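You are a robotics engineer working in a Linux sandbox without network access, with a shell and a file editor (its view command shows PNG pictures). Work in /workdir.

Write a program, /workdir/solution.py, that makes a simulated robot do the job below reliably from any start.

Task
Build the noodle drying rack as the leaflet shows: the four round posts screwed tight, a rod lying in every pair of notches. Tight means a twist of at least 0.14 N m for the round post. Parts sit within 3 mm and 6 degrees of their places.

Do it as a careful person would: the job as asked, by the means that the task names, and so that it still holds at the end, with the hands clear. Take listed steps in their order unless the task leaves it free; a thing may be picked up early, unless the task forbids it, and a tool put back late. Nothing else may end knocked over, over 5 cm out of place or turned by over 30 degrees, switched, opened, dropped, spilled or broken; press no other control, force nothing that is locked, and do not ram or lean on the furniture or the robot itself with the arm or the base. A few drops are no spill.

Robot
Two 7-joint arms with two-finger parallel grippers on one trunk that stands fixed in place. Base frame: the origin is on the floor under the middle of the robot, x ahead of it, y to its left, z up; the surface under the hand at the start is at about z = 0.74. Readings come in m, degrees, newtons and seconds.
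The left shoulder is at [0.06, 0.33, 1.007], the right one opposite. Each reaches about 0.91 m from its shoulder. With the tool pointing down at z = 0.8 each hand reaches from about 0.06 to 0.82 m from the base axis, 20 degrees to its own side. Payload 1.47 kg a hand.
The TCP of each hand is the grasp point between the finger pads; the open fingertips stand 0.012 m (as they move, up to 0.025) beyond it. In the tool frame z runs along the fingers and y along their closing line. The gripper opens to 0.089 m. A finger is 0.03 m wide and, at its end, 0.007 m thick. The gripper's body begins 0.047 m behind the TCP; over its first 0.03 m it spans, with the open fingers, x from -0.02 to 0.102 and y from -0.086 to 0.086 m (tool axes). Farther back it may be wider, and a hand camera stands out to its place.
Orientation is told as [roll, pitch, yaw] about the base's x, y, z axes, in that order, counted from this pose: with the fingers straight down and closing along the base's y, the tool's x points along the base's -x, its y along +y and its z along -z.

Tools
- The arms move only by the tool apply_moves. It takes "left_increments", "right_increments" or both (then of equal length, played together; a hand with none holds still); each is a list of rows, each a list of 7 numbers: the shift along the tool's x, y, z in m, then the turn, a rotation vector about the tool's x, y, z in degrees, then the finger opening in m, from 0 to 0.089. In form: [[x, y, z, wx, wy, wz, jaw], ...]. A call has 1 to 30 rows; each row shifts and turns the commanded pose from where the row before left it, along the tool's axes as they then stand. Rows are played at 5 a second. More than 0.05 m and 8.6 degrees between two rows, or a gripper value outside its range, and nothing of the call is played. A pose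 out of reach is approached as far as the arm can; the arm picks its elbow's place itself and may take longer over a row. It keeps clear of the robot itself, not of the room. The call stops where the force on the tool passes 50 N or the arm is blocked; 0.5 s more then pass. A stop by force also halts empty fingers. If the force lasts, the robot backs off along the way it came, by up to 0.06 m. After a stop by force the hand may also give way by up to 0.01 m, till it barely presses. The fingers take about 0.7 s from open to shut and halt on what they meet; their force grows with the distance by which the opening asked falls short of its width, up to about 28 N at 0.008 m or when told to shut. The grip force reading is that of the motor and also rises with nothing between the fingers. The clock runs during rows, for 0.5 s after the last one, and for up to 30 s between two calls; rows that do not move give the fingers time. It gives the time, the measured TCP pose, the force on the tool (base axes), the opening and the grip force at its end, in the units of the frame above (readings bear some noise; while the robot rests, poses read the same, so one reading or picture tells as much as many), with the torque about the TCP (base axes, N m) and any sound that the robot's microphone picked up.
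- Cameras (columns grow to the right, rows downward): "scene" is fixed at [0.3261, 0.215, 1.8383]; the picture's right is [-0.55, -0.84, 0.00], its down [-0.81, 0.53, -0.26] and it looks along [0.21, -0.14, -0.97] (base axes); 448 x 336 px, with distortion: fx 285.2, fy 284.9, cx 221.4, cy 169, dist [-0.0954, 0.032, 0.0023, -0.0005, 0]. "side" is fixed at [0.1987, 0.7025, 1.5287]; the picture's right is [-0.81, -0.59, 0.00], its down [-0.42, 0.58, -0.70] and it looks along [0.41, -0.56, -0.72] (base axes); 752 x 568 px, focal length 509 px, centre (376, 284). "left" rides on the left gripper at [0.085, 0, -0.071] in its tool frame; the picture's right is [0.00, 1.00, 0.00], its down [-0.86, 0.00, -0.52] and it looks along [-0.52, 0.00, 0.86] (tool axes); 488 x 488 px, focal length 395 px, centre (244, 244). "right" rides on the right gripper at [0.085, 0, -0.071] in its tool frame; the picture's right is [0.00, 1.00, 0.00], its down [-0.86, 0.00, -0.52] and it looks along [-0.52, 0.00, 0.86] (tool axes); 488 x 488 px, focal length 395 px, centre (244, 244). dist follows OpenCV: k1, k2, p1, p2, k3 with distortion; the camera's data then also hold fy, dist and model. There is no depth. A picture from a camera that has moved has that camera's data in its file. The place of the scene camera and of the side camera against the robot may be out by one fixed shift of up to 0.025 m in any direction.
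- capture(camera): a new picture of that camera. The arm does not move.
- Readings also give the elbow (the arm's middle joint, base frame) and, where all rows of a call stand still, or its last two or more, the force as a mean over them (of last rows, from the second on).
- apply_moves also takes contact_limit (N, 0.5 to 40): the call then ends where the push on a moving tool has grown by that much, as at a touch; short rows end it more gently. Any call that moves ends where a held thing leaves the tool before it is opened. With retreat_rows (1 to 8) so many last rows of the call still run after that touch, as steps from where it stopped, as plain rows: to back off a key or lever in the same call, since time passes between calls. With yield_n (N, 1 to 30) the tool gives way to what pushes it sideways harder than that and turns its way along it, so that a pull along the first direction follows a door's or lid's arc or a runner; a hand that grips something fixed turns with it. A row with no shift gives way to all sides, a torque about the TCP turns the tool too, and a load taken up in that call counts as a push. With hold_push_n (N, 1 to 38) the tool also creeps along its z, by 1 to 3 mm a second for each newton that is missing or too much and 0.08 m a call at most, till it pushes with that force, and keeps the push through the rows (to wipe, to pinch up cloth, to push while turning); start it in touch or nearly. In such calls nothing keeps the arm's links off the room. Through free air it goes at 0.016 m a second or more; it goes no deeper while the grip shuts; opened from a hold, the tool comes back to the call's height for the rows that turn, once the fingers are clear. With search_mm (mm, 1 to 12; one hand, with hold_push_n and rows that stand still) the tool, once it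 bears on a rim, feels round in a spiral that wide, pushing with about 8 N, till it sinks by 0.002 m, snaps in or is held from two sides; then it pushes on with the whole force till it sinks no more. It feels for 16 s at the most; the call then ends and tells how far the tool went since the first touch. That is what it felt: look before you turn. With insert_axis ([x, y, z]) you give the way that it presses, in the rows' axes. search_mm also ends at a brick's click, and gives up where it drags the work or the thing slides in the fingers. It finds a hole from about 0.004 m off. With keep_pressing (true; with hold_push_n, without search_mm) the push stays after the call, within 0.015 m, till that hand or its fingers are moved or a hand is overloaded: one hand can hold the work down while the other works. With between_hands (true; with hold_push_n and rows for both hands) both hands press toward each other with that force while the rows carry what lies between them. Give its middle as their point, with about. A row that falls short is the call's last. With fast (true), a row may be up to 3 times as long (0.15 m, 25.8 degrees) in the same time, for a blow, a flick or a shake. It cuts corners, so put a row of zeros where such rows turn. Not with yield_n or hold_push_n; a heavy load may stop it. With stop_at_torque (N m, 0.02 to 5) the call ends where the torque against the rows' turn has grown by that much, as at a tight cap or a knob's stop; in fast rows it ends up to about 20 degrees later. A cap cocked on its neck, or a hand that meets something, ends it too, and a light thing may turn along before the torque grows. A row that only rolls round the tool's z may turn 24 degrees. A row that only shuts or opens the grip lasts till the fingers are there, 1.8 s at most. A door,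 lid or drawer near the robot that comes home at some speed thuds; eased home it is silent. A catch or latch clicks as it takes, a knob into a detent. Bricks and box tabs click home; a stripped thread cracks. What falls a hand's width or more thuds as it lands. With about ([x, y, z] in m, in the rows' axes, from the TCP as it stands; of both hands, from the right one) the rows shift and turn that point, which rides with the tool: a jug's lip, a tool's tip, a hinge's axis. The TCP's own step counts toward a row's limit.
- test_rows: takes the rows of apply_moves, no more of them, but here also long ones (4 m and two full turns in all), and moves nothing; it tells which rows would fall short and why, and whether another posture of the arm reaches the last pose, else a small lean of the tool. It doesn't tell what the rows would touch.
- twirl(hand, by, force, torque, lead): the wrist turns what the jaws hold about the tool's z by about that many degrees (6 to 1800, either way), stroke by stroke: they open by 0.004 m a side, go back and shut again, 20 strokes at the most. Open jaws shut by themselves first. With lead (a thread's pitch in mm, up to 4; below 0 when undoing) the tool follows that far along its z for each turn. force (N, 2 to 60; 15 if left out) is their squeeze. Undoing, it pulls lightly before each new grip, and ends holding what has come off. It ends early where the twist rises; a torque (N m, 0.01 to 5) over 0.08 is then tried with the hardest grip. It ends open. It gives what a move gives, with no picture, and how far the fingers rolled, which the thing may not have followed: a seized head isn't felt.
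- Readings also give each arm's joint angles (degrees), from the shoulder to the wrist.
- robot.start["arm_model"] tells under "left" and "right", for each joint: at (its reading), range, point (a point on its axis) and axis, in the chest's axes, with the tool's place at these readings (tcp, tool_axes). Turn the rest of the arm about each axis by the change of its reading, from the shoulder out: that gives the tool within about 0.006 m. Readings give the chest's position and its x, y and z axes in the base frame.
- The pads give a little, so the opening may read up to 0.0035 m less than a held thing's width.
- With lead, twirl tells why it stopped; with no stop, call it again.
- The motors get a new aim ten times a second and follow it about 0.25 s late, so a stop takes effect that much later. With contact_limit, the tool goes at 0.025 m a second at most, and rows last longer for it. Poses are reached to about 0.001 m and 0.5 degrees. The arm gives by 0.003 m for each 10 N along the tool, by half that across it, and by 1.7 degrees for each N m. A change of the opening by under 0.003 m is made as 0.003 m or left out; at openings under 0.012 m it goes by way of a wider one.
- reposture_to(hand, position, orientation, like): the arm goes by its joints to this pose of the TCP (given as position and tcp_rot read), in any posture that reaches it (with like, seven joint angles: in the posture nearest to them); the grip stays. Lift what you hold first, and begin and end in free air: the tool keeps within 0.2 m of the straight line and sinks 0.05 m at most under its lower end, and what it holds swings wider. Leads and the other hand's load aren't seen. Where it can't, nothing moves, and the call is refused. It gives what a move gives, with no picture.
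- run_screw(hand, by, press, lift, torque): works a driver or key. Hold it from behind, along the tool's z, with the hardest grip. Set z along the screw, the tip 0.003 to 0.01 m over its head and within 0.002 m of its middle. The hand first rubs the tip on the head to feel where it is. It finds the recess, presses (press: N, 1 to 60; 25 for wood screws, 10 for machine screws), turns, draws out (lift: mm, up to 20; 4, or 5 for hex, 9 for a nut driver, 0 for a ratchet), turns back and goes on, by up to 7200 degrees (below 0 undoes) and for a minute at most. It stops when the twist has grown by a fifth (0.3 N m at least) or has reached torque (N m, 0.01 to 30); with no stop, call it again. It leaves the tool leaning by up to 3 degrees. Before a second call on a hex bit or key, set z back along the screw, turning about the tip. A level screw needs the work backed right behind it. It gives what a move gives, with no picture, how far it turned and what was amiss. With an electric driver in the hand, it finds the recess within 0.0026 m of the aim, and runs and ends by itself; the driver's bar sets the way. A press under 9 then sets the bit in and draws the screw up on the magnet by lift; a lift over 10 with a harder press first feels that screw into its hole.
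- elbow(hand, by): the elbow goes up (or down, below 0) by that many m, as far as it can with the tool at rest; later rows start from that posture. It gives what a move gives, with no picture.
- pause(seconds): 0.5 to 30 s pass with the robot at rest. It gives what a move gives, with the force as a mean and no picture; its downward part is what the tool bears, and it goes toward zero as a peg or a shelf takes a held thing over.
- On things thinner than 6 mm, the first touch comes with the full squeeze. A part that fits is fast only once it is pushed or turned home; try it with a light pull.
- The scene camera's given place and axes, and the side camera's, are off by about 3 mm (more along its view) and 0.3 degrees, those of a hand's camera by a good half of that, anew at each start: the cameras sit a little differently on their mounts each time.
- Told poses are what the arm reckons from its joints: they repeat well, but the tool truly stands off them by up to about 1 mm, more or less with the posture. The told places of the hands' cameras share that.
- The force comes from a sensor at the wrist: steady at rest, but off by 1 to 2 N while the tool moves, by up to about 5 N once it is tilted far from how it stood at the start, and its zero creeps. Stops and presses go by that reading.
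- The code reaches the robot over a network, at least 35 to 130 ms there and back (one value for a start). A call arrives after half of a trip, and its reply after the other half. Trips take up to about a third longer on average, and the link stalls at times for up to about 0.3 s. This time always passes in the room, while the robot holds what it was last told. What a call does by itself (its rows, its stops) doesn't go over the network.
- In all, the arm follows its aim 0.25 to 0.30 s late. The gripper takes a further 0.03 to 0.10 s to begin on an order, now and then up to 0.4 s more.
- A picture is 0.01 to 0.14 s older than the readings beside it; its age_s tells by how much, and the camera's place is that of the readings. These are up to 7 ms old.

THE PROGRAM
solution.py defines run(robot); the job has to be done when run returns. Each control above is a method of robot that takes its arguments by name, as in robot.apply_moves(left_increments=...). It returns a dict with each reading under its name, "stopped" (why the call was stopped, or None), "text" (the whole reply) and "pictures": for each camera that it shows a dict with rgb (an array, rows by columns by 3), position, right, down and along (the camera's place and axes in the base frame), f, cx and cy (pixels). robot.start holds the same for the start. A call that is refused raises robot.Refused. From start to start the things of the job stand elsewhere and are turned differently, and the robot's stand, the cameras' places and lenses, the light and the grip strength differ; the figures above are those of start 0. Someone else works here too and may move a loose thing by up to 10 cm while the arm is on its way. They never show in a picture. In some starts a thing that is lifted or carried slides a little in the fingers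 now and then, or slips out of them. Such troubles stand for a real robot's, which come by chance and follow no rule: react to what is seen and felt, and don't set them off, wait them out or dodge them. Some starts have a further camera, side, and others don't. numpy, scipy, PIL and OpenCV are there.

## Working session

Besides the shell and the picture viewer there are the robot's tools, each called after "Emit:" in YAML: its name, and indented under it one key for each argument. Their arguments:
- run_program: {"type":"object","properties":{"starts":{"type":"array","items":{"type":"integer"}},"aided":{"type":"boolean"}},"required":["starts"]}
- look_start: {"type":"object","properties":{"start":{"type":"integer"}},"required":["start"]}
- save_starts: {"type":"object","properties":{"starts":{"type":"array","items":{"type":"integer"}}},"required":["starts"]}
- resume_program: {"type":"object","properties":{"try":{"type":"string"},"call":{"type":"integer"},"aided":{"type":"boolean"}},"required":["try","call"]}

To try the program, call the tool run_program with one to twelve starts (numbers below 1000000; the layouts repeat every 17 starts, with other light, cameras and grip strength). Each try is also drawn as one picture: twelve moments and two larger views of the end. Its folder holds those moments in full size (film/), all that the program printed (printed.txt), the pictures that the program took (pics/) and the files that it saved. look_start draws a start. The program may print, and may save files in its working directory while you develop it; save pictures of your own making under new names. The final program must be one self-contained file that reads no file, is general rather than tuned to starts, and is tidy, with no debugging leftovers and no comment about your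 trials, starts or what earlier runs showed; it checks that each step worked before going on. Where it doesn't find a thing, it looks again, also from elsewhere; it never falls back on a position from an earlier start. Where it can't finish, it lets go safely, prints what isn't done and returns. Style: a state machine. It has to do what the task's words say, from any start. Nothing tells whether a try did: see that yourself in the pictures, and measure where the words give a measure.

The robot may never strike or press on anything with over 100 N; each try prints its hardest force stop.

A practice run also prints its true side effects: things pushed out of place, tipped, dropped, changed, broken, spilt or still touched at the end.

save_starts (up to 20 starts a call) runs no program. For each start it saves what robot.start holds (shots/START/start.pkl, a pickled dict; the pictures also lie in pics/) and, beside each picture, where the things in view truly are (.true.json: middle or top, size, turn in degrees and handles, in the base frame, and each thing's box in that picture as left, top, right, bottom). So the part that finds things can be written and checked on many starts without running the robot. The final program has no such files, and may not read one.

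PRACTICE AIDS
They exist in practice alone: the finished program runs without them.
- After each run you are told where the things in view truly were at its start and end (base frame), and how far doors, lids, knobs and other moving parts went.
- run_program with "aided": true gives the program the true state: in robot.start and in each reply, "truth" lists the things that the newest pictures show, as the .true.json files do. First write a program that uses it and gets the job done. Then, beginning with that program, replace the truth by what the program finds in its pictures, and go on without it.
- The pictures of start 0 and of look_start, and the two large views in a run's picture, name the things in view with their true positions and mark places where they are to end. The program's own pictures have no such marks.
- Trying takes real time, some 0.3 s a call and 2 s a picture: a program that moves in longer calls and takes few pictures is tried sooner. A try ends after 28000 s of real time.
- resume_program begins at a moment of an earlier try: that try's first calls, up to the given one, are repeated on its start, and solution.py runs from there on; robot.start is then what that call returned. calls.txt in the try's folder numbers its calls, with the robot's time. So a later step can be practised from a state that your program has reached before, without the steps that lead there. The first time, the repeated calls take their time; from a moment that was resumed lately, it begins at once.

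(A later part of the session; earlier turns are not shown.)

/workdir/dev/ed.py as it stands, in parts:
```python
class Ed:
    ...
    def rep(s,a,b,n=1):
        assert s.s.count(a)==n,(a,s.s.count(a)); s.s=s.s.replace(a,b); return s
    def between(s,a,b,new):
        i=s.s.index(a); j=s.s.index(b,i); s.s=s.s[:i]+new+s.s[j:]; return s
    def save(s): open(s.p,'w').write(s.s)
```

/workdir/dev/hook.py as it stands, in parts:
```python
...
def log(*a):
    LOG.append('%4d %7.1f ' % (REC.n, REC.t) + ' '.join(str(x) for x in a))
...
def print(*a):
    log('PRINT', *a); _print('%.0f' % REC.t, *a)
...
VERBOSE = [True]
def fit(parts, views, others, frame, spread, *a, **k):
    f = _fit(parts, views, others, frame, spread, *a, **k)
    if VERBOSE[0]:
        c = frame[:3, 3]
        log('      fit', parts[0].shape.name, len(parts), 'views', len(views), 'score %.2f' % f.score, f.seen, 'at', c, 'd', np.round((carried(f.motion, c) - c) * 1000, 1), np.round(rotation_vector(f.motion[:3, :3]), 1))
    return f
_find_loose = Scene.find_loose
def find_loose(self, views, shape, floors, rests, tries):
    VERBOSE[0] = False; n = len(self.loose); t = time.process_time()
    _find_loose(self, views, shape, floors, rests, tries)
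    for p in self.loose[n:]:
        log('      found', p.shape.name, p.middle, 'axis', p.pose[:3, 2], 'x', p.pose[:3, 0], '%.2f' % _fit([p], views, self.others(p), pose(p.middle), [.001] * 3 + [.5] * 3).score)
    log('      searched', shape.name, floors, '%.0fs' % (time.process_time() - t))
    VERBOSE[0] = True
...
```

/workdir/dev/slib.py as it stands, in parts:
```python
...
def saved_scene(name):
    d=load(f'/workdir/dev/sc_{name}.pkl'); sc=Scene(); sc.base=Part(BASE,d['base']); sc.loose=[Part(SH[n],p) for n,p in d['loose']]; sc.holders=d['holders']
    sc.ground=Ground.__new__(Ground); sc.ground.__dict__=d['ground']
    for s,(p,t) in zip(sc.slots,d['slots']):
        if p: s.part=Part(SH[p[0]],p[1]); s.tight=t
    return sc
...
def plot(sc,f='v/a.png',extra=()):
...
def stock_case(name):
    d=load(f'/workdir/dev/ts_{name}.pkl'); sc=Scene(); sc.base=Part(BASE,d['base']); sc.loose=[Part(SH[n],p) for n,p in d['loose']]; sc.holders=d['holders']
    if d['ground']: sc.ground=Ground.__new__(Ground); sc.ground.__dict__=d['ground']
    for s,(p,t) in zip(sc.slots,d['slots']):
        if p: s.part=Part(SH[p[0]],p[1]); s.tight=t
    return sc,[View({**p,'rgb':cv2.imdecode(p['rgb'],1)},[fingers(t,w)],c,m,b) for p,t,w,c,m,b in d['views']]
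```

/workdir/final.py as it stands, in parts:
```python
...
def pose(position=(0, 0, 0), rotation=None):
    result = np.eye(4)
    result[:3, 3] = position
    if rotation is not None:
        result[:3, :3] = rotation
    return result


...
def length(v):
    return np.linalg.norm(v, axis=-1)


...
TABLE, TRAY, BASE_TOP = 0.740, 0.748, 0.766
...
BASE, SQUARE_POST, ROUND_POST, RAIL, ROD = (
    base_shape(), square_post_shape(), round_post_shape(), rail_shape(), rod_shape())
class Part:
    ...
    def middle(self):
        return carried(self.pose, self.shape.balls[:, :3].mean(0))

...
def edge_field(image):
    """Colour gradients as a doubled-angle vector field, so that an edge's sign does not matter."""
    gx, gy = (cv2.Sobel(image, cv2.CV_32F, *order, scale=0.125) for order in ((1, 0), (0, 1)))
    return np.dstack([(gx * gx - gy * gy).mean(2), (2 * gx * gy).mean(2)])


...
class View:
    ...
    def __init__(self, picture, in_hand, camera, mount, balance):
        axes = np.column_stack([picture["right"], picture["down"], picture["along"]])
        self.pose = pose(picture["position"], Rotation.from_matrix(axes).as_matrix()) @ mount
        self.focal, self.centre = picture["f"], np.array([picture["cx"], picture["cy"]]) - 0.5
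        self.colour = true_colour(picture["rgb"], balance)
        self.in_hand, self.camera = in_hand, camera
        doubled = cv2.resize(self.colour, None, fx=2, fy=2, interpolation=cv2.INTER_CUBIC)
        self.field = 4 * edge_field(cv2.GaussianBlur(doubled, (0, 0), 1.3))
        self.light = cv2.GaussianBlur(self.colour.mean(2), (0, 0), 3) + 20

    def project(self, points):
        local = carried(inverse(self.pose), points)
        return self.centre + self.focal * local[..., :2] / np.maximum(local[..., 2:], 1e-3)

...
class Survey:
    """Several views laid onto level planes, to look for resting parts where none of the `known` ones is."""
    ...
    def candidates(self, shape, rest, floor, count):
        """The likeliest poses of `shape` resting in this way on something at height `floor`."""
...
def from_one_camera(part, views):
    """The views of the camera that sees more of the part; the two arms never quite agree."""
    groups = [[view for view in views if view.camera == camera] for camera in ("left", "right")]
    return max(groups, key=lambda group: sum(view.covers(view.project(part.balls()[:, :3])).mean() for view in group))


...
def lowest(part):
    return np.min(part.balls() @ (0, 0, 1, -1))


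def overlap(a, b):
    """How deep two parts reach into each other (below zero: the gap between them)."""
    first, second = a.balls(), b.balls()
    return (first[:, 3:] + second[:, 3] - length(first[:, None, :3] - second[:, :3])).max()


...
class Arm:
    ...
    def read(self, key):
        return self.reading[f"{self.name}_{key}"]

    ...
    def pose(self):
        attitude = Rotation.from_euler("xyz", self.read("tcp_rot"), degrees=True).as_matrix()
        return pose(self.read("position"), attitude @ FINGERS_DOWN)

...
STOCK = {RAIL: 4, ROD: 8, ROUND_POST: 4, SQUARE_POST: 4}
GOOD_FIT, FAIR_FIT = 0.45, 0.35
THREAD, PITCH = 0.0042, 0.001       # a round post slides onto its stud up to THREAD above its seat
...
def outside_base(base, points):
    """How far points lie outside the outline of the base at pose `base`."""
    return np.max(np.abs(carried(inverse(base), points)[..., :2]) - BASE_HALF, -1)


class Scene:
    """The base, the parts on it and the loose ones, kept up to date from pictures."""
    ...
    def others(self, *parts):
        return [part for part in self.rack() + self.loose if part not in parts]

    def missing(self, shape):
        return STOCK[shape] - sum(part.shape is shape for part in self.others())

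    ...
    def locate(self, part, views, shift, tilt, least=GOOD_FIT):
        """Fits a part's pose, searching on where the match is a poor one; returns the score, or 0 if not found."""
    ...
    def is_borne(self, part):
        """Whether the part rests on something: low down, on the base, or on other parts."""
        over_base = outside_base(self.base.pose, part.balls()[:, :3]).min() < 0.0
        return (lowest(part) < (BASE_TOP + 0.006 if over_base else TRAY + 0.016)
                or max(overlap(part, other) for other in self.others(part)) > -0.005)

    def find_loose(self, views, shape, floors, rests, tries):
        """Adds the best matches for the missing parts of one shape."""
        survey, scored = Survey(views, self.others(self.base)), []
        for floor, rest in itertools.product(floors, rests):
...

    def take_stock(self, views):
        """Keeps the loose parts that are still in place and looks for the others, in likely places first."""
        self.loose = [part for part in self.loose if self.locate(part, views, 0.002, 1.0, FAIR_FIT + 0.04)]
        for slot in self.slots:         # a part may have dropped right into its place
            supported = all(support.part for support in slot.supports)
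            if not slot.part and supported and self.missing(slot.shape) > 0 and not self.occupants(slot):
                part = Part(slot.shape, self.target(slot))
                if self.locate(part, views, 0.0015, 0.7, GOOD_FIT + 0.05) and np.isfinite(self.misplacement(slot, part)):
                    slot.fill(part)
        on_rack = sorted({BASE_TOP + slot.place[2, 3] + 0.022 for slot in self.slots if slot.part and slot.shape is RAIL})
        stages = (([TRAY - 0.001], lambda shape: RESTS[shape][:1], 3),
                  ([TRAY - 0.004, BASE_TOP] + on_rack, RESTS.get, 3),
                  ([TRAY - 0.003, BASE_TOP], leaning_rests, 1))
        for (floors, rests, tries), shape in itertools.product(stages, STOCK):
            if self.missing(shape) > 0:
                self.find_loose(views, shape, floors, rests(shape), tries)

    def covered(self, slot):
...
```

```bash
cd /workdir && sed -n 290,560p src/g_states.py; cat dev/hook.py
```

```text
        arm, part = self.arm, self.plan.part
        across = unit(np.cross(Z, part.pose[:3, 2]))
        way = across * ((self.plan.goal - part.pose)[:3, 3] @ across)
        play = unit(way) * (self.plan.opening - HANDLING[part.shape].width) / 2
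        self.straddle()
        if arm.feel_through(shifted(arm.aim, -0.008 * Z), force=TOUCH - 1.0, step=0.0007):
            arm.rise(0.001)
        start = arm.pose
        arm.feel_through(shifted(arm.aim, way + play), step=0.002)
        arm.move(shifted(arm.aim, -play), step=0.002)
        part.pose = shifted(part.pose, (arm.pose - start)[:3, 3] * (1, 1, 0))
        arm.rise(HOVER)
        return State.CHOOSE if self.follow_with_eye(part, 0.004) else self.lose_sight_of(part)

    def grasp(self):
        arm, part, grip = self.arm, self.plan.part, self.plan.grip
        self.straddle()
        if not self.follow_with_eye(part, 0.0015):
            arm.rise(HOVER)
            return self.lose_sight_of(part)
        aside = (part.pose @ inverse(grip) - arm.pose)[:3, 3] @ arm.pose[:3, 1]
        if abs(aside) > 0.001:
            arm.move(arm.aim @ pose(aside * Y))
        arm.set_jaw(0.0)
        if not self.grips(part):
            arm.set_jaw(self.plan.opening)
            raise Halted("the fingers did not close on the part")
        if self.purpose is not State.ADJUST:
            self.scene.forget(part)
            arm.load = Part(part.shape, inverse(arm.pose) @ part.pose)
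            arm.rise(LIFT)
        return self.purpose

    def grips(self, part):
        return abs(self.arm.read("width") - HANDLING[part.shape].width) < 0.0045

    def adjust(self):
        arm, slot = self.arm, self.slot
        start, lifted = arm.pose, shifted(arm.aim, 0.0015 * (slot.shape is ROD) * Z)
        arm.feel_through(lifted, shifted(lifted, slot.correction), step=0.002)
        slot.part.pose, slot.correction = shifted(slot.part.pose, (arm.pose - start)[:3, 3] * (1, 1, 0)), None
        self.let_go(slot.shape)
        return State.CHECK

    def carry(self):
        arm, scene, slot = self.arm, self.scene, self.slot
        goals = scene.target(slot) @ HANDLING[slot.shape].symmetries
        self.goal = goals[nearest(goals, self.plan.goal)]
        self.use(arm)
        self.travel(lookout(scene, arm, slot, self.goal @ inverse(arm.load.pose), slot.attempts % 2 == 0))
        view = arm.view()
        self.sighting = scene.sight_rack([view], self.goal[:3, 3], spin=0.5, within=0.12 if slot.shape in STANDING else 0.2)
        if self.sighting is None:
            print("the rack is not where it was")
            views = self.rack_views()
            return self.try_again() if scene.find_base(views) and scene.refit_rack(views) else self.set_aside()
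        if slot.shape is ROD:       # a rod that has tipped in the fingers is levelled by the rails
            lengthwise = (self.sighting @ self.goal - self.goal)[:3, 3] @ self.goal[:3, 2]
            self.sighting = shifted(self.sighting, -lengthwise * self.goal[:3, 2])
        elif self.load_has_slid(view) and not self.can_set_down(self.goal):
            return self.set_aside()
        return State.SEAT

    def load_has_slid(self, view):
        """Measures how the part sits in the fingers; tells whether it has slid or tipped there."""
        arm = self.arm
        view.in_hand = view.in_hand[:1]
        held, grip = Part(arm.load.shape, arm.pose @ arm.load.pose), arm.pose @ pose((finger_tip(0.0) - PAD) * Z)
        best = firm = fit([held], [view], [], grip, [0.001, 0.0007, 0.001, 0.5, 1.0, 0.5])
        for tip, play, margin in ((0, 1.0, 0.03), (0, 4.0, 0.08), *((tip, 4.0, 0.1) for tip in (9, -9, 18, -18, 27, -27))):
            guess = shifted(turned(np.eye(4), grip[:3, 3], grip[:3, 1], tip), -0.004 * Z)
            found = fit([Part(held.shape, guess @ held.pose)], [view], [], grip, [0.004, 0.0007, 0.004, 0.5, play, 0.5])
            sunk = (found.motion @ guess @ grip - grip)[2, 3] < 0.0005
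            if sunk and found.score > max(best.score + 0.01, firm.score + margin):
                best = found._replace(motion=found.motion @ guess)
            if play > 1.0 and best.score > 0.6:
                break
        if best.score > FAIR_FIT:
            arm.load.pose = inverse(arm.pose) @ best.motion @ held.pose
        return best is not firm

    def can_set_down(self, goal):
        """Whether the hand can bring its load to the pose `goal` and open there."""
        arm, scene, shape = self.arm, self.scene, self.arm.load.shape
        tool = goal @ inverse(arm.load.pose)
        return (np.isfinite(strain(arm, tool))
                and access(scene, arm, released(tool, shape), HANDLING[shape].opening, scene.obstacles()) > 0.0005)

    def seat(self):
        arm, slot = self.arm, self.slot
        rest = THREAD if slot.shape is ROUND_POST else 0.0
        goal = shifted(self.sighting @ self.goal, rest * Z)
        place, depth = goal @ inverse(arm.load.pose), slot.entry - rest
        allowed = depth + 0.013 if slot.shape is ROD else min(depth / 2, 0.006)     # a rod may hang low in the fingers

        def gap():
            return (arm.pose @ arm.load.pose - goal)[2, 3]

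        top = max((arm.aim - place)[2, 3], depth + 0.02)
        way = [arm.within_reach(shifted(place, height * Z)) for height in (top, *np.linspace(top, depth + 0.006, 4))]
        if not arm.feel_through(*way, force=SEATING_FORCE, step=0.005):
            arm.feel_through(shifted(place, -0.006 * Z), force=SEATING_FORCE, step=0.002)
        if self.grips(slot) and allowed < gap() < depth + 0.004:
            arm.play([arm.aim] * 5, hold_push_n=SEATING_FORCE, search_mm=4, insert_axis=(-arm.pose[2, :3]).tolist())
        if not self.grips(slot):
            raise Halted("the fingers lost their hold")
        if gap() > allowed:
            print(f"{slot}: it does not go in")
            arm.rise(LIFT)
            return self.try_again()
        slot.fill(Part(slot.shape, shifted(self.goal, rest * Z)))
        self.let_go(slot.shape)
        return State.CHECK

    def try_again(self):
        self.slot.attempts += 1
        if self.purpose is State.PUT_DOWN or self.slot.attempts % 4 == 0 or self.halts >= MAX_HALTS:
            return self.set_aside()
        return State.CARRY

    def set_aside(self):
        """Plans to put the held part on a bare spot, a new one after each halt, or else back where it was."""
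        arm = self.arm
        held, goal = Part(arm.load.shape, arm.pose @ arm.load.pose), self.plan.part.pose
        places = filter(self.can_set_down, resting_places(self.scene, held, self.plan.goal[:3, :3], held.middle))
        for place in itertools.islice(places, 3 * self.halts, 3 * self.halts + 60, 4):
            tool = place @ inverse(arm.load.pose)
            if arm.can_follow([shifted(tool, LIFT * Z), tool]):
                goal = place
                break
        self.plan, self.purpose = self.plan._replace(goal=goal), State.PUT_DOWN
        return State.PUT_DOWN

    def put_down(self):
        arm = self.arm
        tool = self.plan.goal @ inverse(arm.load.pose)
        self.travel(arm.within_reach(shifted(tool, LIFT * Z)))
        if not arm.feel_through(shifted(tool, 0.006 * Z)):
            arm.feel_through(shifted(tool, -0.003 * Z), force=TOUCH - 1.0, step=0.001)
        part = Part(arm.load.shape, come_to_rest(arm.load.shape, arm.pose @ arm.load.pose))
        self.scene.loose.append(part)
        self.let_go(part.shape)
        views = [arm.view(self.snapshot_from(part.middle * (1, 1, 0) + (-0.03, aside, 1.19))) for aside in (-0.08, 0.08)]
        return State.CHOOSE if self.scene.locate(part, views, 0.004, 1.5) else self.lose_sight_of(part)

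    def check(self):
        slot = self.slot
        where = self.scene.measure(slot.part, [self.arm.view()], 0.002, 1.0)
        if where is None or self.scene.misplacement(slot, Part(slot.shape, where)) > TOLERANCE[slot.shape] + 0.002:
            return State.INSPECT
        return State.CHOOSE

    def tighten(self):
        scene, slot = self.scene, self.slot
        ways = {arm: strokes(scene, arm, slot.part) for arm in self.arms}
        self.use(max(ways, key=lambda arm: len(ways[arm]) * (1 + (arm is self.arm))))
        arm, stroke, opening = self.arm, ways[self.arm], HANDLING[ROUND_POST].opening
        if not stroke:
            return State.SURVEY
        arm.jaw = opening
        self.travel(arm.within_reach(shifted(stroke[len(stroke) // 2], HOVER * Z)))
        where = scene.measure(slot.part, [arm.view()], 0.002, 0.0)
        if where is None:
            return State.SURVEY
        axis = Part(ROUND_POST, where).middle
        aside = (axis - slot.part.middle) * (1, 1, 0)
        stroke = [shifted(tool, aside - (THREAD / 2 + PITCH * STROKE_STEP * k / 360) * Z) for k, tool in enumerate(stroke)]
        if arm.feel_through(*[arm.within_reach(shifted(stroke[len(stroke) // 2], height * Z)) for height in (0.05, 0.03, 0.0)]):
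            raise Halted("the fingers met something on the way down")
        turns, wanted = 0.0, GOOD_TWIST
        for _ in range(MOST_STROKES):
            arm.follow(stroke[nearest(stroke, arm.pose)::-1])
            arm.set_jaw(TURNING_GRIP)
            stopped = arm.play(stroke[1:], stop_at_torque=0.14)
            gripping = arm.twist(axis)
            arm.set_jaw(opening)
            turns += STROKE_STEP * nearest(stroke, arm.pose) / 360
            if gripping - arm.twist(axis) > 0.06 or turns > THREAD / PITCH + (-0.4 if stopped else 0.8):
                slot.tight = self.final_twist(stroke, axis) > wanted
                wanted = max(wanted - 0.01, LEAST_TWIST)
            if slot.tight or turns > MOST_TURNS:
                break
        if slot.tight:
            slot.part.pose = shifted(slot.part.pose, (scene.target(slot) - slot.part.pose)[2, 3] * Z)
        else:
            print(f"{slot}: it does not get tight")
            slot.attempts += 2
        self.let_go(ROUND_POST)
        return State.CHECK if slot.tight else State.INSPECT

    def final_twist(self, stroke, axis):
        """Turns the post on in small steps, with the hardest grip; returns the largest twist that it took."""
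        arm = self.arm
        reached = nearest(stroke, arm.pose)
        first = max(min(reached, len(stroke) - 7), 0)

        def twist_at(angle):
            tool = turned(stroke[first], axis, Z, -angle)
            arm.play(arm.path([tool], 0.01, 7.5) + [tool] * 3)
            return arm.twist(axis)

        arm.follow(stroke[first:reached + 1][::-1])
        unloaded, twists = twist_at(0), {}
        arm.set_jaw(0.0)
        for angle in range(3, min(48, STROKE_STEP * (len(stroke) - first - 1)) + 1, 3):
            twists[angle] = twist_at(angle)
            if twists[angle] - unloaded > FULL_TWIST:
                break
        arm.set_jaw(HANDLING[ROUND_POST].opening)
        peak = max(twists, key=twists.get)
        return twists[peak] - twist_at(peak)        # the sensor's zero changes with the posture

    def inspect(self):
        scene, count = self.scene, len(self.scene.others())
        views = self.rack_views()
        if not scene.refit_rack(views):
            return State.SURVEY
        scene.review(views)
        self.inspected = min((slot.step - 1 for slot in scene.slots if not slot.done), default=scene.slots[-1].step)
        return State.CHOOSE if len(scene.others()) == count else State.SURVEY

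    def recover(self):
        arm = self.arm
        arm.play([arm.aim] * 2)
        if arm.load and arm.read("width") < HANDLING[arm.load.shape].width - 0.005:
            print(f"a {arm.load.shape.name} slipped out of the fingers")
            arm.load = None
        else:
            self.scene.snags.append(arm.pose)
        if not arm.load and arm.jaw < 0.02:
            arm.set_jaw(arm.read("width") + 0.015)
        arm.rise(0.03 if arm.load else HOVER)
        if not arm.load:
            return State.SURVEY if self.halts < MAX_HALTS else State.FINISH
        self.use(arm)
        return self.try_again()

    def finish(self):
        arm = self.arm
        if arm.load:        # it is lowered until it rests on something
            with contextlib.suppress(OutOfReach):
                arm.feel_through(shifted(arm.aim, (TABLE - arm.aim[2, 3]) * Z))
            self.let_go(arm.load.shape)
        self.park()
        return self.report()

    def report(self):
        faults = []
        for slot in self.scene.slots:
            if not slot.part:
                faults.append(f"{slot} is missing")
            elif self.scene.misplacement(slot, slot.part) > 0.003:
                faults.append(f"{slot} is out of its place")
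            elif slot.shape is ROUND_POST and not slot.tight:
                faults.append(f"{slot} is not tight")
        print("\n".join(f"not done: {fault}" for fault in faults) or "the rack is built")
        return State.DONE


def run(robot):
    Builder(robot).run()


# ==== DEV HOOK
import pickle, time, traceback, sys
np.set_printoptions(precision=4, suppress=True, linewidth=200)
LOG = []
class Recorder:
    def __init__(s, robot):
        s.r = robot; s.start = robot.start; s.Refused = robot.Refused; s.calls = []; s.t = 0.0; s.truth = robot.start.get('truth')
        s.first = s.pack(robot.start); s.n = 0
    def pack(s, reply):
        out = {k: v for k, v in reply.items() if k not in ('pictures',)}
        out['pictures'] = {c: {**{k: v for k, v in p.items() if k != 'rgb'}, 'png': cv2.imencode('.png', p['rgb'])[1]} for c, p in (reply.get('pictures') or {}).items()}
        return out
    def __getattr__(s, name):
        def call(**kw):
            s.n += 1
            try:
                reply = getattr(s.r, name)(**kw)
            except s.r.Refused as e:
                s.calls.append((name, kw, str(e))); log('REFUSED', name, e); raise
            s.calls.append((name, kw, s.pack(reply))); s.t = reply.get('time_s', s.t)
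            if reply.get('truth'): s.truth = reply['truth']
            if name == 'apply_moves':
                h = 'left' if 'left_increments' in kw else 'right'
                extra = [l for l in reply['text'].split('\n') if not l.startswith(('left', 'right', 'chest', 'time_s', 'stopped', 'truth')) and l.strip()]
                opts = {k: v for k, v in kw.items() if 'increments' not in k}
                log('   ', h[0], len(kw[h + '_increments']), 'p', reply[h + '_position'], reply[h + '_tcp_rot'], 'F', reply[h + '_ft_force'], 'T', reply[h + '_ft_torque'], 'w', reply[h + '_width'], 'j', np.round(reply[h + '_joint angles'])[[0, 2, 6]].astype(int), opts or '', (reply['stopped'] or '')[:90], str(extra)[:300] if extra else '')
            elif name == 'test_rows' and any('short' in k for k in reply): log('    test_rows', reply['text'][:200])
            elif name == 'reposture_to': log('    reposture', kw['hand'], reply[kw['hand'] + '_position'], reply[kw['hand'] + '_tcp_rot'], reply[kw['hand'] + '_joint angles'], reply['stopped'] or '')
            elif name == 'capture': log('    capture', kw['camera'])
            return reply
        return call
REC = None
def log(*a):
    LOG.append('%4d %7.1f ' % (REC.n, REC.t) + ' '.join(str(x) for x in a))
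_print = print
def print(*a):
    log('PRINT', *a); _print('%.0f' % REC.t, *a)
_fit = fit
VERBOSE = [True]
def fit(parts, views, others, frame, spread, *a, **k):
    f = _fit(parts, views, others, frame, spread, *a, **k)
    if VERBOSE[0]:
        c = frame[:3, 3]
        log('      fit', parts[0].shape.name, len(parts), 'views', len(views), 'score %.2f' % f.score, f.seen, 'at', c, 'd', np.round((carried(f.motion, c) - c) * 1000, 1), np.round(rotation_vector(f.motion[:3, :3]), 1))
    return f
_find_loose = Scene.find_loose
def find_loose(self, views, shape, floors, rests, tries):
    VERBOSE[0] = False; n = len(self.loose); t = time.process_time()
    _find_loose(self, views, shape, floors, rests, tries)
    for p in self.loose[n:]:
        log('      found', p.shape.name, p.middle, 'axis', p.pose[:3, 2], 'x', p.pose[:3, 0], '%.2f' % _fit([p], views, self.others(p), pose(p.middle), [.001] * 3 + [.5] * 3).score)
    log('      searched', shape.name, floors, '%.0fs' % (time.process_time() - t))
    VERBOSE[0] = True
Scene.find_loose = find_loose
def _wrap(name):
    f = getattr(Builder, name)
    def g(self, *a):
        log(name.upper(), self.arm.name, self.slot or '')
        if name == 'approach':
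            p = self.plan; log('    plan', p.arm.name, p.part.middle, 'cost %.1f' % p.cost, 'lean', lean_of(p.part.pose @ inverse(p.grip)), lean_of(p.goal @ inverse(p.grip)), 'grip', p.grip[:3, 3], self.purpose.name)
        if STOP(self, name): raise KeyboardInterrupt
        try:
            r = f(self, *a)
        except (Halted, REC.Refused):
            raise
        except Exception:
            _print(traceback.format_exc()[-1200:]); log(traceback.format_exc()); raise
        if name == 'final_twist': log('    twist %.3f' % r); TW.append(round(float(r), 2))
        return r
    setattr(Builder, name, g)
TW = []
def STOP(self, name): return False
for _n in [s.name.lower() for s in State if s is not State.DONE] + ['final_twist', 'set_aside']: _wrap(_n)
BUILDER = None
def run(robot, dump=True):
    global REC, BUILDER
    REC = Recorder(robot); t = time.time(); c = time.process_time()
    BUILDER = b = Builder(REC)
    try:
        b.run()
    except KeyboardInterrupt:
        pass
    except Exception:
        _print(traceback.format_exc()[-1500:]); log(traceback.format_exc())
    finally:
        _print('sim %.0fs real %.0fs cpu %.0fs calls %d surveys %d halts %d shifts %d twists %s' % (REC.t, time.time() - t, time.process_time() - c, REC.n, b.surveys, b.halts, b.shifts, TW))
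        if dump:
            open('log.txt', 'w').write('\n'.join(LOG) + '\n')
            pickle.dump((REC.first, REC.calls), open('calls.pkl', 'wb'))
```

```bash
cd /workdir && ls -t dev | head -30; grep -l "40" dev/*.py | head; cat dev/slib.py; cat dev/t6.py; ls runs 2>/dev/null | tail -30; ls; nproc
```

```text
r3.py
s1.py
ts_022_start130_51.pkl
ts_022_start129_51.pkl
ts_022_start127_52.pkl
ts_022_start118_50.pkl
ts_022_start117_52.pkl
ts_022_start116_51.pkl
ts_022_start114_52.pkl
ts_022_start115_52.pkl
ts_022_start125_52.pkl
slib.py
r2.py
sc_022_start116_236.pkl
sc_022_start115_728.pkl
r1.py
p2.py
hook.py
p4.py
p3.py
scenes.pkl
p1.py
scenes_bk2.pkl
ed.py
c2.py
c1.py
j2.py
scenes_old.pkl
vlib.py
src_017
dev/e1.py
dev/e2.py
dev/e3.py
dev/e4.py
dev/e6.py
dev/j2.py
dev/o1.py
dev/r3.py
dev/s1.py
dev/t2.py
exec(open('/workdir/dev/vlib.py').read())
SH={s.name:s for s in (BASE,SQUARE_POST,ROUND_POST,RAIL,ROD)}
class FakeRobot: start={'left_width':0.089,'right_width':0.089,'left_tcp_rot':[0,0,0],'right_tcp_rot':[0,0,0],'left_position':[.4,.1,1.1],'right_position':[.4,-.1,1.1]}
arms=[Arm(FakeRobot,'right'),Arm(FakeRobot,'left')]
def saved_scene(name):
    d=load(f'/workdir/dev/sc_{name}.pkl'); sc=Scene(); sc.base=Part(BASE,d['base']); sc.loose=[Part(SH[n],p) for n,p in d['loose']]; sc.holders=d['holders']
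    sc.ground=Ground.__new__(Ground); sc.ground.__dict__=d['ground']
    for s,(p,t) in zip(sc.slots,d['slots']):
        if p: s.part=Part(SH[p[0]],p[1]); s.tight=t
    return sc
def scene_of(s):
    b,L,h,g=load('/workdir/dev/scenes.pkl')[s]; sc=Scene(); sc.base=Part(BASE,b); sc.loose=[Part(SH[n],p) for n,p in L]; sc.holders=h
    sc.ground=Ground.__new__(Ground); sc.ground.__dict__=g; return sc
def plot(sc,f='v/a.png',extra=()):
    S=4; h=sc.ground.heights
    im=np.dstack([np.where(h>0.75,60,np.where(h>0.741,150,200))]*3).astype(np.uint8); im=cv2.resize(im,None,fx=2,fy=2,interpolation=cv2.INTER_NEAREST)
    px=lambda p:(int((p[1]+0.76)/0.001),int((p[0]-0.24)/0.001))
    cv2.polylines(im,[np.array([px(carried(sc.base.pose,(x*.15,y*.11,0))) for x,y in ((1,1),(1,-1),(-1,-1),(-1,1))])],True,(0,0,0))
    cv2.line(im,px((sc.ground.edge,-1)),px((sc.ground.edge,1)),(255,0,0))
    for b in sc.holders: cv2.circle(im,px(b),int(b[3]*1000),(255,255,0),1)
    for p in sc.others(sc.base)+list(extra):
        for b in p.balls(): cv2.circle(im,px(b),int(b[3]*1000),(0,0,255) if p in sc.loose else (0,160,0) if p in extra else (0,90,160),1)
    if os.path.exists(f): os.remove(f)
    cv2.imwrite(f,im[::-1,::-1])
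def stock_case(name):
    d=load(f'/workdir/dev/ts_{name}.pkl'); sc=Scene(); sc.base=Part(BASE,d['base']); sc.loose=[Part(SH[n],p) for n,p in d['loose']]; sc.holders=d['holders']
    if d['ground']: sc.ground=Ground.__new__(Ground); sc.ground.__dict__=d['ground']
    for s,(p,t) in zip(sc.slots,d['slots']):
        if p: s.part=Part(SH[p[0]],p[1]); s.tight=t
    return sc,[View({**p,'rgb':cv2.imdecode(p['rgb'],1)},[fingers(t,w)],c,m,b) for p,t,w,c,m,b in d['views']]
exec(open('/workdir/dev/vlib.py').read())
M=load('dev/mounts.pkl'); ims=[]; SC={}
for s in [int(a) for a in sys.argv[1:]]:
    D=load(f'runs/015_start{s}/data.pkl'); P0=true_parts(D['truth']); t=time.time()
    sv=[p for p in D['views'] if p['tag']=='survey']; B={a:white_balance([p for p in sv if p['arm']==a]) for a in('left','right')}
    sc=Scene(); ok=sc.find_base([mkview(p,np.eye(4),B[p['arm']]) for p in sv])
    S=Survey([mkview(p,M[s,p['arm']],B[p['arm']]) for p in sv]); sc.take_stock(S.views); sc.ground=Ground(S.views,sc.base,sc.loose); sc.note_holders()
    out=f'{s} {time.time()-t:.1f}s edge {sc.ground.edge:.3f} miss {[sc.missing(k) for k in STOCK]} '
    for p in sc.others():
        f=fit([p],S.views,sc.others(p),pose(p.middle),[.001]*3+[.5]*3)
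        out+=f"{p.shape.name[:3]}:{min(length(p.middle-o.middle) for o in P0 if o.shape is p.shape)*1000:.0f}/{f.score*100:.0f} "
    print(out)
    im=S.colours(0.744).astype(np.uint8); h=sc.ground.heights; im[...,0]=np.where(h>0.75,255,im[...,0]); im[...,1]=np.where(abs(h-TRAY)<1e-3,im[...,1]//2,im[...,1])
    ims.append(cv2.resize(im[::-1,::-1,::-1],None,fx=0.6,fy=0.6)); 
    for p in sc.others(): p.shape=p.shape.name
    SC[s]=(sc.base.pose,[(p.shape,p.pose) for p in sc.loose],sc.holders,sc.ground.__dict__)
save('v/a.png',ims,3); pickle.dump(SC,open('dev/scenes.pkl','wb'))
015_start16
015_start2
015_start4
015_start5
015_start7
015_start9
016_start0
017_start102
017_start103
017_start107
017_start111
018_start111
019_start104
019_start105
019_start106
019_start108
019_start109
019_start110
019_start112
019_start113
021_start15
022_start114
022_start115
022_start116
022_start117
022_start118
022_start125
022_start127
022_start129
022_start130
__pycache__
build.sh
dev
final.py
mont.py
pics
runs
shots
solution.py
src
start0
summ.py
summ.txt
v
2
```

```bash
cd /workdir && cat dev/r3.py | head -60; cat dev/vlib.py | head -60; cat dev/ed.py; cat dev/replay.py; cat dev/r1.py dev/r2.py; cp -r src dev/src_022
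```

```text
import sys; sys.path.insert(0,'/workdir/dev')
import replay,pickle,numpy as np,io,contextlib,cv2,copy,inspect
run=sys.argv[1]; W=2.0
m,robot=replay.load('/workdir/runs/'+run,upto=int(sys.argv[2]) if len(sys.argv)>2 else None)
def alt(v):
    if not hasattr(v,'alt'):
        doubled = cv2.GaussianBlur(cv2.resize(v.colour, None, fx=2, fy=2, interpolation=cv2.INTER_CUBIC),(0,0),1.3)
        q=(doubled[...,0]-doubled[...,2])/(doubled[...,0]+doubled[...,2]+40); L=cv2.resize(v.light,None,fx=2,fy=2)
        v.alt=4*(m.edge_field(doubled)+m.edge_field(np.dstack([q,q]))*(W*L[...,None])**2)
    w=copy.copy(v); w.field=v.alt; return w
OUT=[]; f0=m.fit
def fit(parts,views,others,frame,spread,*a,**k):
    f=f0(parts,views,others,frame,spread,*a,**k)
    if m.VERBOSE[0]:
        g=m._fit(parts,[alt(v) for v in views],others,frame,spread,*a,**k); c=frame[:3,3]
        fr=sys._getframe(1); who=fr.f_code.co_name+'<'+fr.f_back.f_code.co_name
        OUT.append((robot.i,who,parts[0].shape.name,f.score,g.score,(m.carried(f.motion,c)-c)*1000,(m.carried(g.motion,c)-c)*1000,m.rotation_vector(f.motion[:3,:3]),m.rotation_vector(g.motion[:3,:3])))
    return f
m.fit=fit
with contextlib.redirect_stdout(io.StringIO()): m.run(robot,dump=False)
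pickle.dump(OUT,open(f'/tmp/alt_{run}.pkl','wb'))
import pickle,sys,os,time,glob
for _f in ('a_head','b_parts','c_vision','c2_search','d_arm','e_scene','f_plan','g_states'):
    if os.path.exists(f'/workdir/src/{_f}.py'): exec(compile(open(f'/workdir/src/{_f}.py').read(),_f,'exec'))
np.set_printoptions(precision=4,suppress=True,linewidth=170)
def load(f): return pickle.load(open(f,'rb'))
def mkview(p,mount=np.eye(4),bal=np.ones(3)): return View(p,[fingers(p['tool'],p['width'])],p.get('arm','left'),mount,bal)
def lying(yaw,roll=0): return turn(Z,yaw)@LYING@turn(Z,roll)
def true_parts(T):
    P=[]
    for t in T:
        c=np.array(t['centre'])
        if 'base' in t['name']: P.append(Part(BASE,pose([c[0],c[1],BASE_TOP],turn(Z,t['yaw']))))
        elif 'square' in t['name']:
            P.append(Part(SQUARE_POST,pose([c[0],c[1],TRAY+TENON],turn(Z,t['yaw'])))); P.append(Part(ROUND_POST,pose([c[0]-0.053,c[1],TRAY])))
        elif 'rail' in t['name']:
            R=lying(t['yaw']+90,0 if c[2]>0.755 else 90); P.append(Part(RAIL,pose(c-0.0125*R[:,0],R)))
        elif 'rod' in t['name']: P.append(Part(ROD,pose(c,lying(t['yaw']))))
    return P
def draw(view,parts,others=(),scale=2,im=None,col=(0,255,0)):
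    if im is None: im=cv2.resize(view.colour[:,:,::-1],None,fx=scale,fy=scale,interpolation=cv2.INTER_CUBIC).clip(0,255).astype(np.uint8)
    for p in parts:
        pts,n=view.outline([p],[q for q in list(parts)+list(others) if q is not p])
        for u in (view.project(pts)+0.5)*scale-0.5: cv2.circle(im,(int(round(u[0])),int(round(u[1]))),int(scale>2.5)*2,col,-1)
    return im
def save(f,ims,cols):
    ims=list(ims)
    while len(ims)%cols: ims.append(ims[0]*0)
    if os.path.exists(f): os.remove(f)
    cv2.imwrite(f,np.vstack([np.hstack(ims[i:i+cols]) for i in range(0,len(ims),cols)]))
class Ed:
    def __init__(s,name): s.p=f'/workdir/src/{name}.py'; s.s=open(s.p).read()
    def rep(s,a,b,n=1):
        assert s.s.count(a)==n,(a,s.s.count(a)); s.s=s.s.replace(a,b); return s
    def between(s,a,b,new):
        i=s.s.index(a); j=s.s.index(b,i); s.s=s.s[:i]+new+s.s[j:]; return s
    def save(s): open(s.p,'w').write(s.s)
"""Replays a recorded try offline: replay.load(folder, code) -> module, robot"""
import pickle, cv2, numpy as np, types, sys, os
class Refused(Exception): pass
def unpack(r):
    if isinstance(r, str): return r
    out = dict(r)
    out['pictures'] = {c: {**{k: v for k, v in p.items() if k != 'png'}, 'rgb': cv2.imdecode(p['png'], 1)} for c, p in r['pictures'].items()}
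    return out
class Fake:
    Refused = Refused
    def __init__(s, folder, upto=None):
        first, s.calls = pickle.load(open(folder + '/calls.pkl', 'rb'))
        s.start = unpack(first); s.i = 0; s.upto = upto or len(s.calls)
    def __getattr__(s, name):
        def call(**kw):
            if s.i >= s.upto: raise KeyboardInterrupt
            n, k, r = s.calls[s.i]
            if n != name:
                print('DIVERGED at', s.i, n, name); raise KeyboardInterrupt
            s.i += 1
            if isinstance(r, str): raise Refused(r)
            return unpack(r)
        return call
def module(path):
    m = types.ModuleType('sol'); sys.modules['sol'] = m
    exec(compile(open(path).read(), path, 'exec'), m.__dict__)
    return m
def load(folder, code=None, upto=None):
    return module(code or folder + '/solution.py'), Fake(folder, upto)
"""r1.py run upto -> pickles the builder's scene at that call into /tmp/scene_<run>.pkl"""
import sys; sys.path.insert(0,'/workdir/dev')
import replay,pickle,numpy as np
run,upto=sys.argv[1],int(sys.argv[2])
m,robot=replay.load('/workdir/runs/'+run,upto=upto)
m.run(robot,dump=False)
sc=m.BUILDER.scene
P=lambda p:(p.shape.name,p.pose) if p else None
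pickle.dump(dict(base=sc.base.pose,loose=[P(p) for p in sc.loose],slots=[(P(s.part),s.tight) for s in sc.slots],holders=sc.holders,ground=sc.ground.__dict__,
  arms={a.name:(a.mount,a.balance,a.aim,{k:v for k,v in a.reading.items() if k!='pictures'}) for a in m.BUILDER.arms}),open(f'/workdir/dev/sc_{run}_{upto}.pkl','wb'))
"""r2.py run upto -> pickles every take_stock call (scene before, views) into dev/ts_<run>_<call>.pkl"""
import sys; sys.path.insert(0,'/workdir/dev')
import replay,pickle,numpy as np,io,contextlib,cv2
run,upto=sys.argv[1],int(sys.argv[2])
m,robot=replay.load('/workdir/runs/'+run,upto=upto)
P=lambda p:(p.shape.name,p.pose) if p else None
vi=m.View.__init__
def init(s,picture,in_hand,camera,mount,balance):
    vi(s,picture,in_hand,camera,mount,balance); s.src=({**picture,'rgb':cv2.imencode('.png',picture['rgb'])[1]},in_hand[0].pose,in_hand[0].opening,camera,mount,balance)
m.View.__init__=init
fi=m.fingers
def fingers(tool,opening):
    p=fi(tool,opening); p.opening=opening; return p
m.fingers=fingers
ts=m.Scene.take_stock
def take(sc,views):
    d=dict(base=sc.base.pose,loose=[P(p) for p in sc.loose],slots=[(P(s.part),s.tight) for s in sc.slots],holders=sc.holders,ground=sc.ground and sc.ground.__dict__,views=[v.src for v in views])
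    pickle.dump(d,open(f'/workdir/dev/ts_{run}_{robot.i}.pkl','wb'))
    if robot.i>=upto: raise KeyboardInterrupt
    ts(sc,views)
m.Scene.take_stock=take
with contextlib.redirect_stdout(io.StringIO()): m.run(robot,dump=False)
```

```bash
cd /workdir && cat > /tmp/e1.py <<'EOF'
exec(open('dev/ed.py').read())
Ed('c_vision').rep('''    gx, gy = (cv2.Sobel(image, cv2.CV_32F, *order, scale=0.125) for order in ((1, 0), (0, 1)))
''','''    gx, gy = (np.atleast_3d(cv2.Sobel(image, cv2.CV_32F, *order, scale=0.125)) for order in ((1, 0), (0, 1)))
''').rep('''        doubled = cv2.resize(self.colour, None, fx=2, fy=2, interpolation=cv2.INTER_CUBIC)
        self.field = 4 * edge_field(cv2.GaussianBlur(doubled, (0, 0), 1.3))
        self.light = cv2.GaussianBlur(self.colour.mean(2), (0, 0), 3) + 20
''','''        self.light = cv2.GaussianBlur(self.colour.mean(2), (0, 0), 3) + 20
        fine = cv2.GaussianBlur(cv2.resize(self.colour, None, fx=2, fy=2, interpolation=cv2.INTER_CUBIC), (0, 0), 1.3)
        warmth = (fine[..., 0] - fine[..., 2]) / (fine[..., 0] + fine[..., 2] + 40)     # wood may be as bright as a tray
        self.field = 4 * (edge_field(fine) + edge_field(warmth) * cv2.resize(2 * self.light, None, fx=2, fy=2)[..., None] ** 2)
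''').save()
Ed('e_scene').rep('''        """Whether the part rests on something: low down, on the base, or on other parts."""
        over_base = outside_base(self.base.pose, part.balls()[:, :3]).min() < 0.0
        return (lowest(part) < (BASE_TOP + 0.006 if over_base else TRAY + 0.016)
                or max(overlap(part, other) for other in self.others(part)) > -0.005)
''','''        """Whether the part rests on something: low down, on the base, or on other parts."""
        balls = part.balls()
        outside = outside_base(self.base.pose, balls[:, :3])
        if np.any((outside < -0.004) & (balls[:, 2] < BASE_TOP - 0.008 * (part.shape is SQUARE_POST))):
            return False
        return (lowest(part) < (BASE_TOP + 0.006 if outside.min() < 0.0 else TRAY + 0.016)
                or max(overlap(part, other) for other in self.others(part)) > -0.005)
''').save()
EOF
python3 /tmp/e1.py && cat > dev/s2.py <<'EOF'
exec(open('/workdir/dev/slib.py').read())
for name in sys.argv[1:]:
    sc,views=stock_case(name); t=time.time(); sc.take_stock(views)
    out=f'{name} {time.time()-t:.0f}s miss {[sc.missing(k) for k in STOCK]} '
    for p in sc.loose:
        v=from_one_camera(p,views); f=fit([p],v,sc.others(p),pose(p.middle),[.001]*3+[.5]*3)
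        out+=f"{p.shape.name[:3]}:{f.score*100:.0f}@{p.middle[2]*1000:.0f} "
    print(out,flush=True)
EOF
ls dev/ts_*; (python3 dev/s2.py 022_start115_52 022_start125_52 022_start116_51 022_start114_52 > /tmp/o1 &  python3 dev/s2.py 022_start117_52 022_start118_50 022_start127_52 022_start129_51 022_start130_51 > /tmp/o2; wait); cat /tmp/o1 /tmp/o2
```

```text
dev/ts_022_start114_52.pkl
dev/ts_022_start115_52.pkl
dev/ts_022_start116_51.pkl
dev/ts_022_start117_52.pkl
dev/ts_022_start118_50.pkl
dev/ts_022_start125_52.pkl
dev/ts_022_start127_52.pkl
dev/ts_022_start129_51.pkl
dev/ts_022_start130_51.pkl
022_start115_52 34s miss [0, 0, 0, 0] rai:81@760 rai:78@760 rai:77@759 rai:76@760 rod:77@762 rod:76@762 rod:75@762 rod:75@762 rod:75@762 rod:75@763 rod:74@763 rod:74@762 rou:88@812 rou:87@812 rou:84@812 rou:84@812 squ:77@821 squ:73@822 squ:72@822 squ:69@822 
022_start125_52 36s miss [0, 0, 0, 0] rai:76@759 rai:74@759 rai:74@759 rai:71@759 rod:70@763 rod:69@763 rod:69@763 rod:69@763 rod:68@763 rod:67@764 rod:67@763 rod:66@762 rou:85@813 rou:82@813 rou:81@812 rou:80@811 squ:71@821 squ:67@821 squ:68@822 squ:68@821 
022_start116_51 32s miss [0, 0, 0, 0] rai:81@760 rai:76@760 rai:75@760 rai:73@760 rod:80@762 rod:80@763 rod:78@763 rod:78@763 rod:77@762 rod:75@763 rod:75@763 rod:75@763 rou:86@812 rou:84@812 rou:83@812 rou:80@812 squ:72@822 squ:73@821 squ:69@821 squ:69@822 
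022_start114_52 37s miss [0, 0, 0, 0] rai:79@760 rai:78@760 rai:76@760 rai:73@760 rod:78@763 rod:76@763 rod:75@763 rod:75@763 rod:76@763 rod:75@763 rod:74@763 rod:74@763 rou:84@812 rou:83@812 rou:84@812 rou:82@812 squ:77@820 squ:74@822 squ:71@823 squ:67@822 
022_start117_52 36s miss [0, 0, 0, 0] rai:83@760 rai:82@760 rai:81@759 rai:78@760 rod:83@763 rod:81@763 rod:81@763 rod:81@763 rod:79@763 rod:79@763 rod:78@763 rod:60@750 rou:90@812 rou:88@812 rou:88@812 rou:86@812 squ:77@821 squ:78@821 squ:75@822 squ:69@821 
022_start118_50 34s miss [0, 0, 0, 0] rai:85@760 rai:83@760 rai:82@760 rai:80@760 rod:84@762 rod:83@762 rod:82@762 rod:81@762 rod:80@762 rod:80@762 rod:80@762 rod:79@762 rou:92@812 rou:88@812 rou:88@812 rou:89@812 squ:83@823 squ:77@821 squ:76@822 squ:71@822 
022_start127_52 32s miss [0, 0, 0, 0] rai:81@760 rai:77@760 rai:76@760 rai:74@760 rod:84@762 rod:84@763 rod:84@762 rod:83@762 rod:83@762 rod:83@762 rod:82@762 rod:82@763 rou:85@812 rou:85@812 rou:83@812 rou:83@812 squ:77@821 squ:78@821 squ:71@822 squ:72@821 
022_start129_51 32s miss [0, 0, 0, 0] rai:84@760 rai:81@760 rai:81@760 rai:78@760 rod:79@762 rod:77@762 rod:77@763 rod:76@762 rod:76@763 rod:75@763 rod:74@763 rod:72@763 rou:91@812 rou:89@813 rou:89@812 rou:85@812 squ:78@822 squ:74@821 squ:70@822 squ:72@822 
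022_start130_51 22s miss [0, 0, 0, 0] rai:79@761 rai:74@761 rai:74@761 rai:73@761 rod:82@762 rod:81@763 rod:81@762 rod:80@763 rod:79@763 rod:79@763 rod:78@762 rod:78@763 rou:85@812 rou:82@812 rou:83@813 rou:83@812 squ:73@822 squ:72@822 squ:72@822 squ:68@821 
```

```bash
cd /workdir && cat > /tmp/e2.py <<'EOF'
exec(open('dev/ed.py').read())
Ed('e_scene').rep('GOOD_FIT, FAIR_FIT = 0.45, 0.35','SURE_FIT, GOOD_FIT, FAIR_FIT = 0.58, 0.45, 0.35').between('    def find_loose(','    def take_stock(','''    def find_loose(self, views, shape, floors, rests, tries):
        """Matches for the missing parts of one shape, each with its score."""
        survey, matches = Survey(views, self.others(self.base)), []
        for floor, rest in itertools.product(floors, rests):
            for guess in survey.candidates(shape, rest, floor, tries * (1 + self.missing(shape))):
                contact = max(overlap(guess, other) for other in self.others())
                if contact < 0.008 and (floor <= BASE_TOP or contact > -0.008):
                    score = self.locate(guess, views, 0.003, 1.5)
                    doubted = any(length(guess.middle - mirage.middle) < 0.008 for mirage in self.mirages)
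                    if score and self.is_borne(guess):
                        matches.append((score - 0.15 * doubted, guess))
        return matches

    def admit(self, matches, least):
        """Takes the best matches for real parts, as long as some are missing and there is room for them."""
        for score, part in sorted(matches, key=lambda match: -match[0]):
            vacant = part not in self.loose and all(overlap(part, other) < 0.005 for other in self.others())
            if score > least and self.missing(part.shape) > 0 and vacant:
                self.loose.append(part)

''').rep('''        for (floors, rests, tries), shape in itertools.product(stages, STOCK):
            if self.missing(shape) > 0:
                self.find_loose(views, shape, floors, rests(shape), tries)
''','''        matches = []
        for (floors, rests, tries), shape in itertools.product(stages, STOCK):
            if self.missing(shape) > 0:
                matches += self.find_loose(views, shape, floors, rests(shape), tries)
                self.admit(matches, SURE_FIT)
        self.admit(matches, GOOD_FIT)
''').save()
EOF
python3 /tmp/e2.py; python3 - <<'EOF'
import re
s=open('/workdir/dev/hook.py').read()
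i=s.index('def find_loose'); j=s.index('Scene.find_loose = find_loose')
s=s[:i]+'''def find_loose(self, views, shape, floors, rests, tries):
    VERBOSE[0] = False; t = time.process_time()
    r = _find_loose(self, views, shape, floors, rests, tries)
    log('      searched', shape.name, floors, '%.0fs' % (time.process_time() - t), sorted([round(s, 2) for s, _ in r], reverse=True)[:12])
    VERBOSE[0] = True
    return r
_admit = Scene.admit
def admit(self, matches, least):
    n = len(self.loose); _admit(self, matches, least)
    for p in self.loose[n:]:
        log('      found', p.shape.name, p.middle, 'axis', p.pose[:3, 2], 'x', p.pose[:3, 0], '%.2f' % [s for s, q in matches if q is p][0])
Scene.admit = admit
'''+s[j:]
open('/workdir/dev/hook.py','w').write(s)
EOF
cat > /tmp/a.py <<'EOF'
exec(open('/workdir/dev/slib.py').read())
sc=saved_scene('022_start116_236'); plot(sc)
for p in sc.loose: print(p.shape.name,p.middle,p.pose[:3,2])
EOF
python3 /tmp/a.py
```

```text
rail [ 0.5985 -0.2506  0.7602] [1.     0.0005 0.0005]
rail [ 0.5983 -0.1915  0.76  ] [ 1.     -0.0024 -0.0057]
rail [ 0.5985 -0.3107  0.7601] [1.     0.     0.0001]
rail [ 0.5585 -0.3658  0.7601] [ 1.     -0.004   0.0019]
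rod [0.6402 0.4113 0.7626] [ 0.9988  0.0486 -0.0045]
rod [0.6431 0.3473 0.763 ] [0.9989 0.0478 0.0002]
rod [0.6386 0.4434 0.7625] [ 0.9988  0.049  -0.0053]
rod [0.6481 0.2511 0.7635] [ 0.9988  0.0493 -0.002 ]
rod [0.6466 0.2833 0.7633] [ 0.9989  0.0478 -0.002 ]
rod [0.6419 0.379  0.763 ] [ 0.9988  0.0493 -0.005 ]
rod [0.6368 0.4753 0.7635] [ 0.9989  0.0477 -0.0013]
rod [0.6448 0.3151 0.7629] [ 0.9988  0.0493 -0.0001]
round post [ 0.7405 -0.2505  0.8122] [-0.0027  0.0023  1.    ]
round post [ 0.7404 -0.1904  0.8126] [-0.0015  0.0029  1.    ]
round post [ 0.7404 -0.3704  0.8117] [-0.0004  0.0021  1.    ]
round post [ 0.7403 -0.3103  0.8121] [-0.002   0.0018  1.    ]
square post [ 0.6967 -0.347   0.7597] [-0.9987 -0.0505 -0.0002]
```

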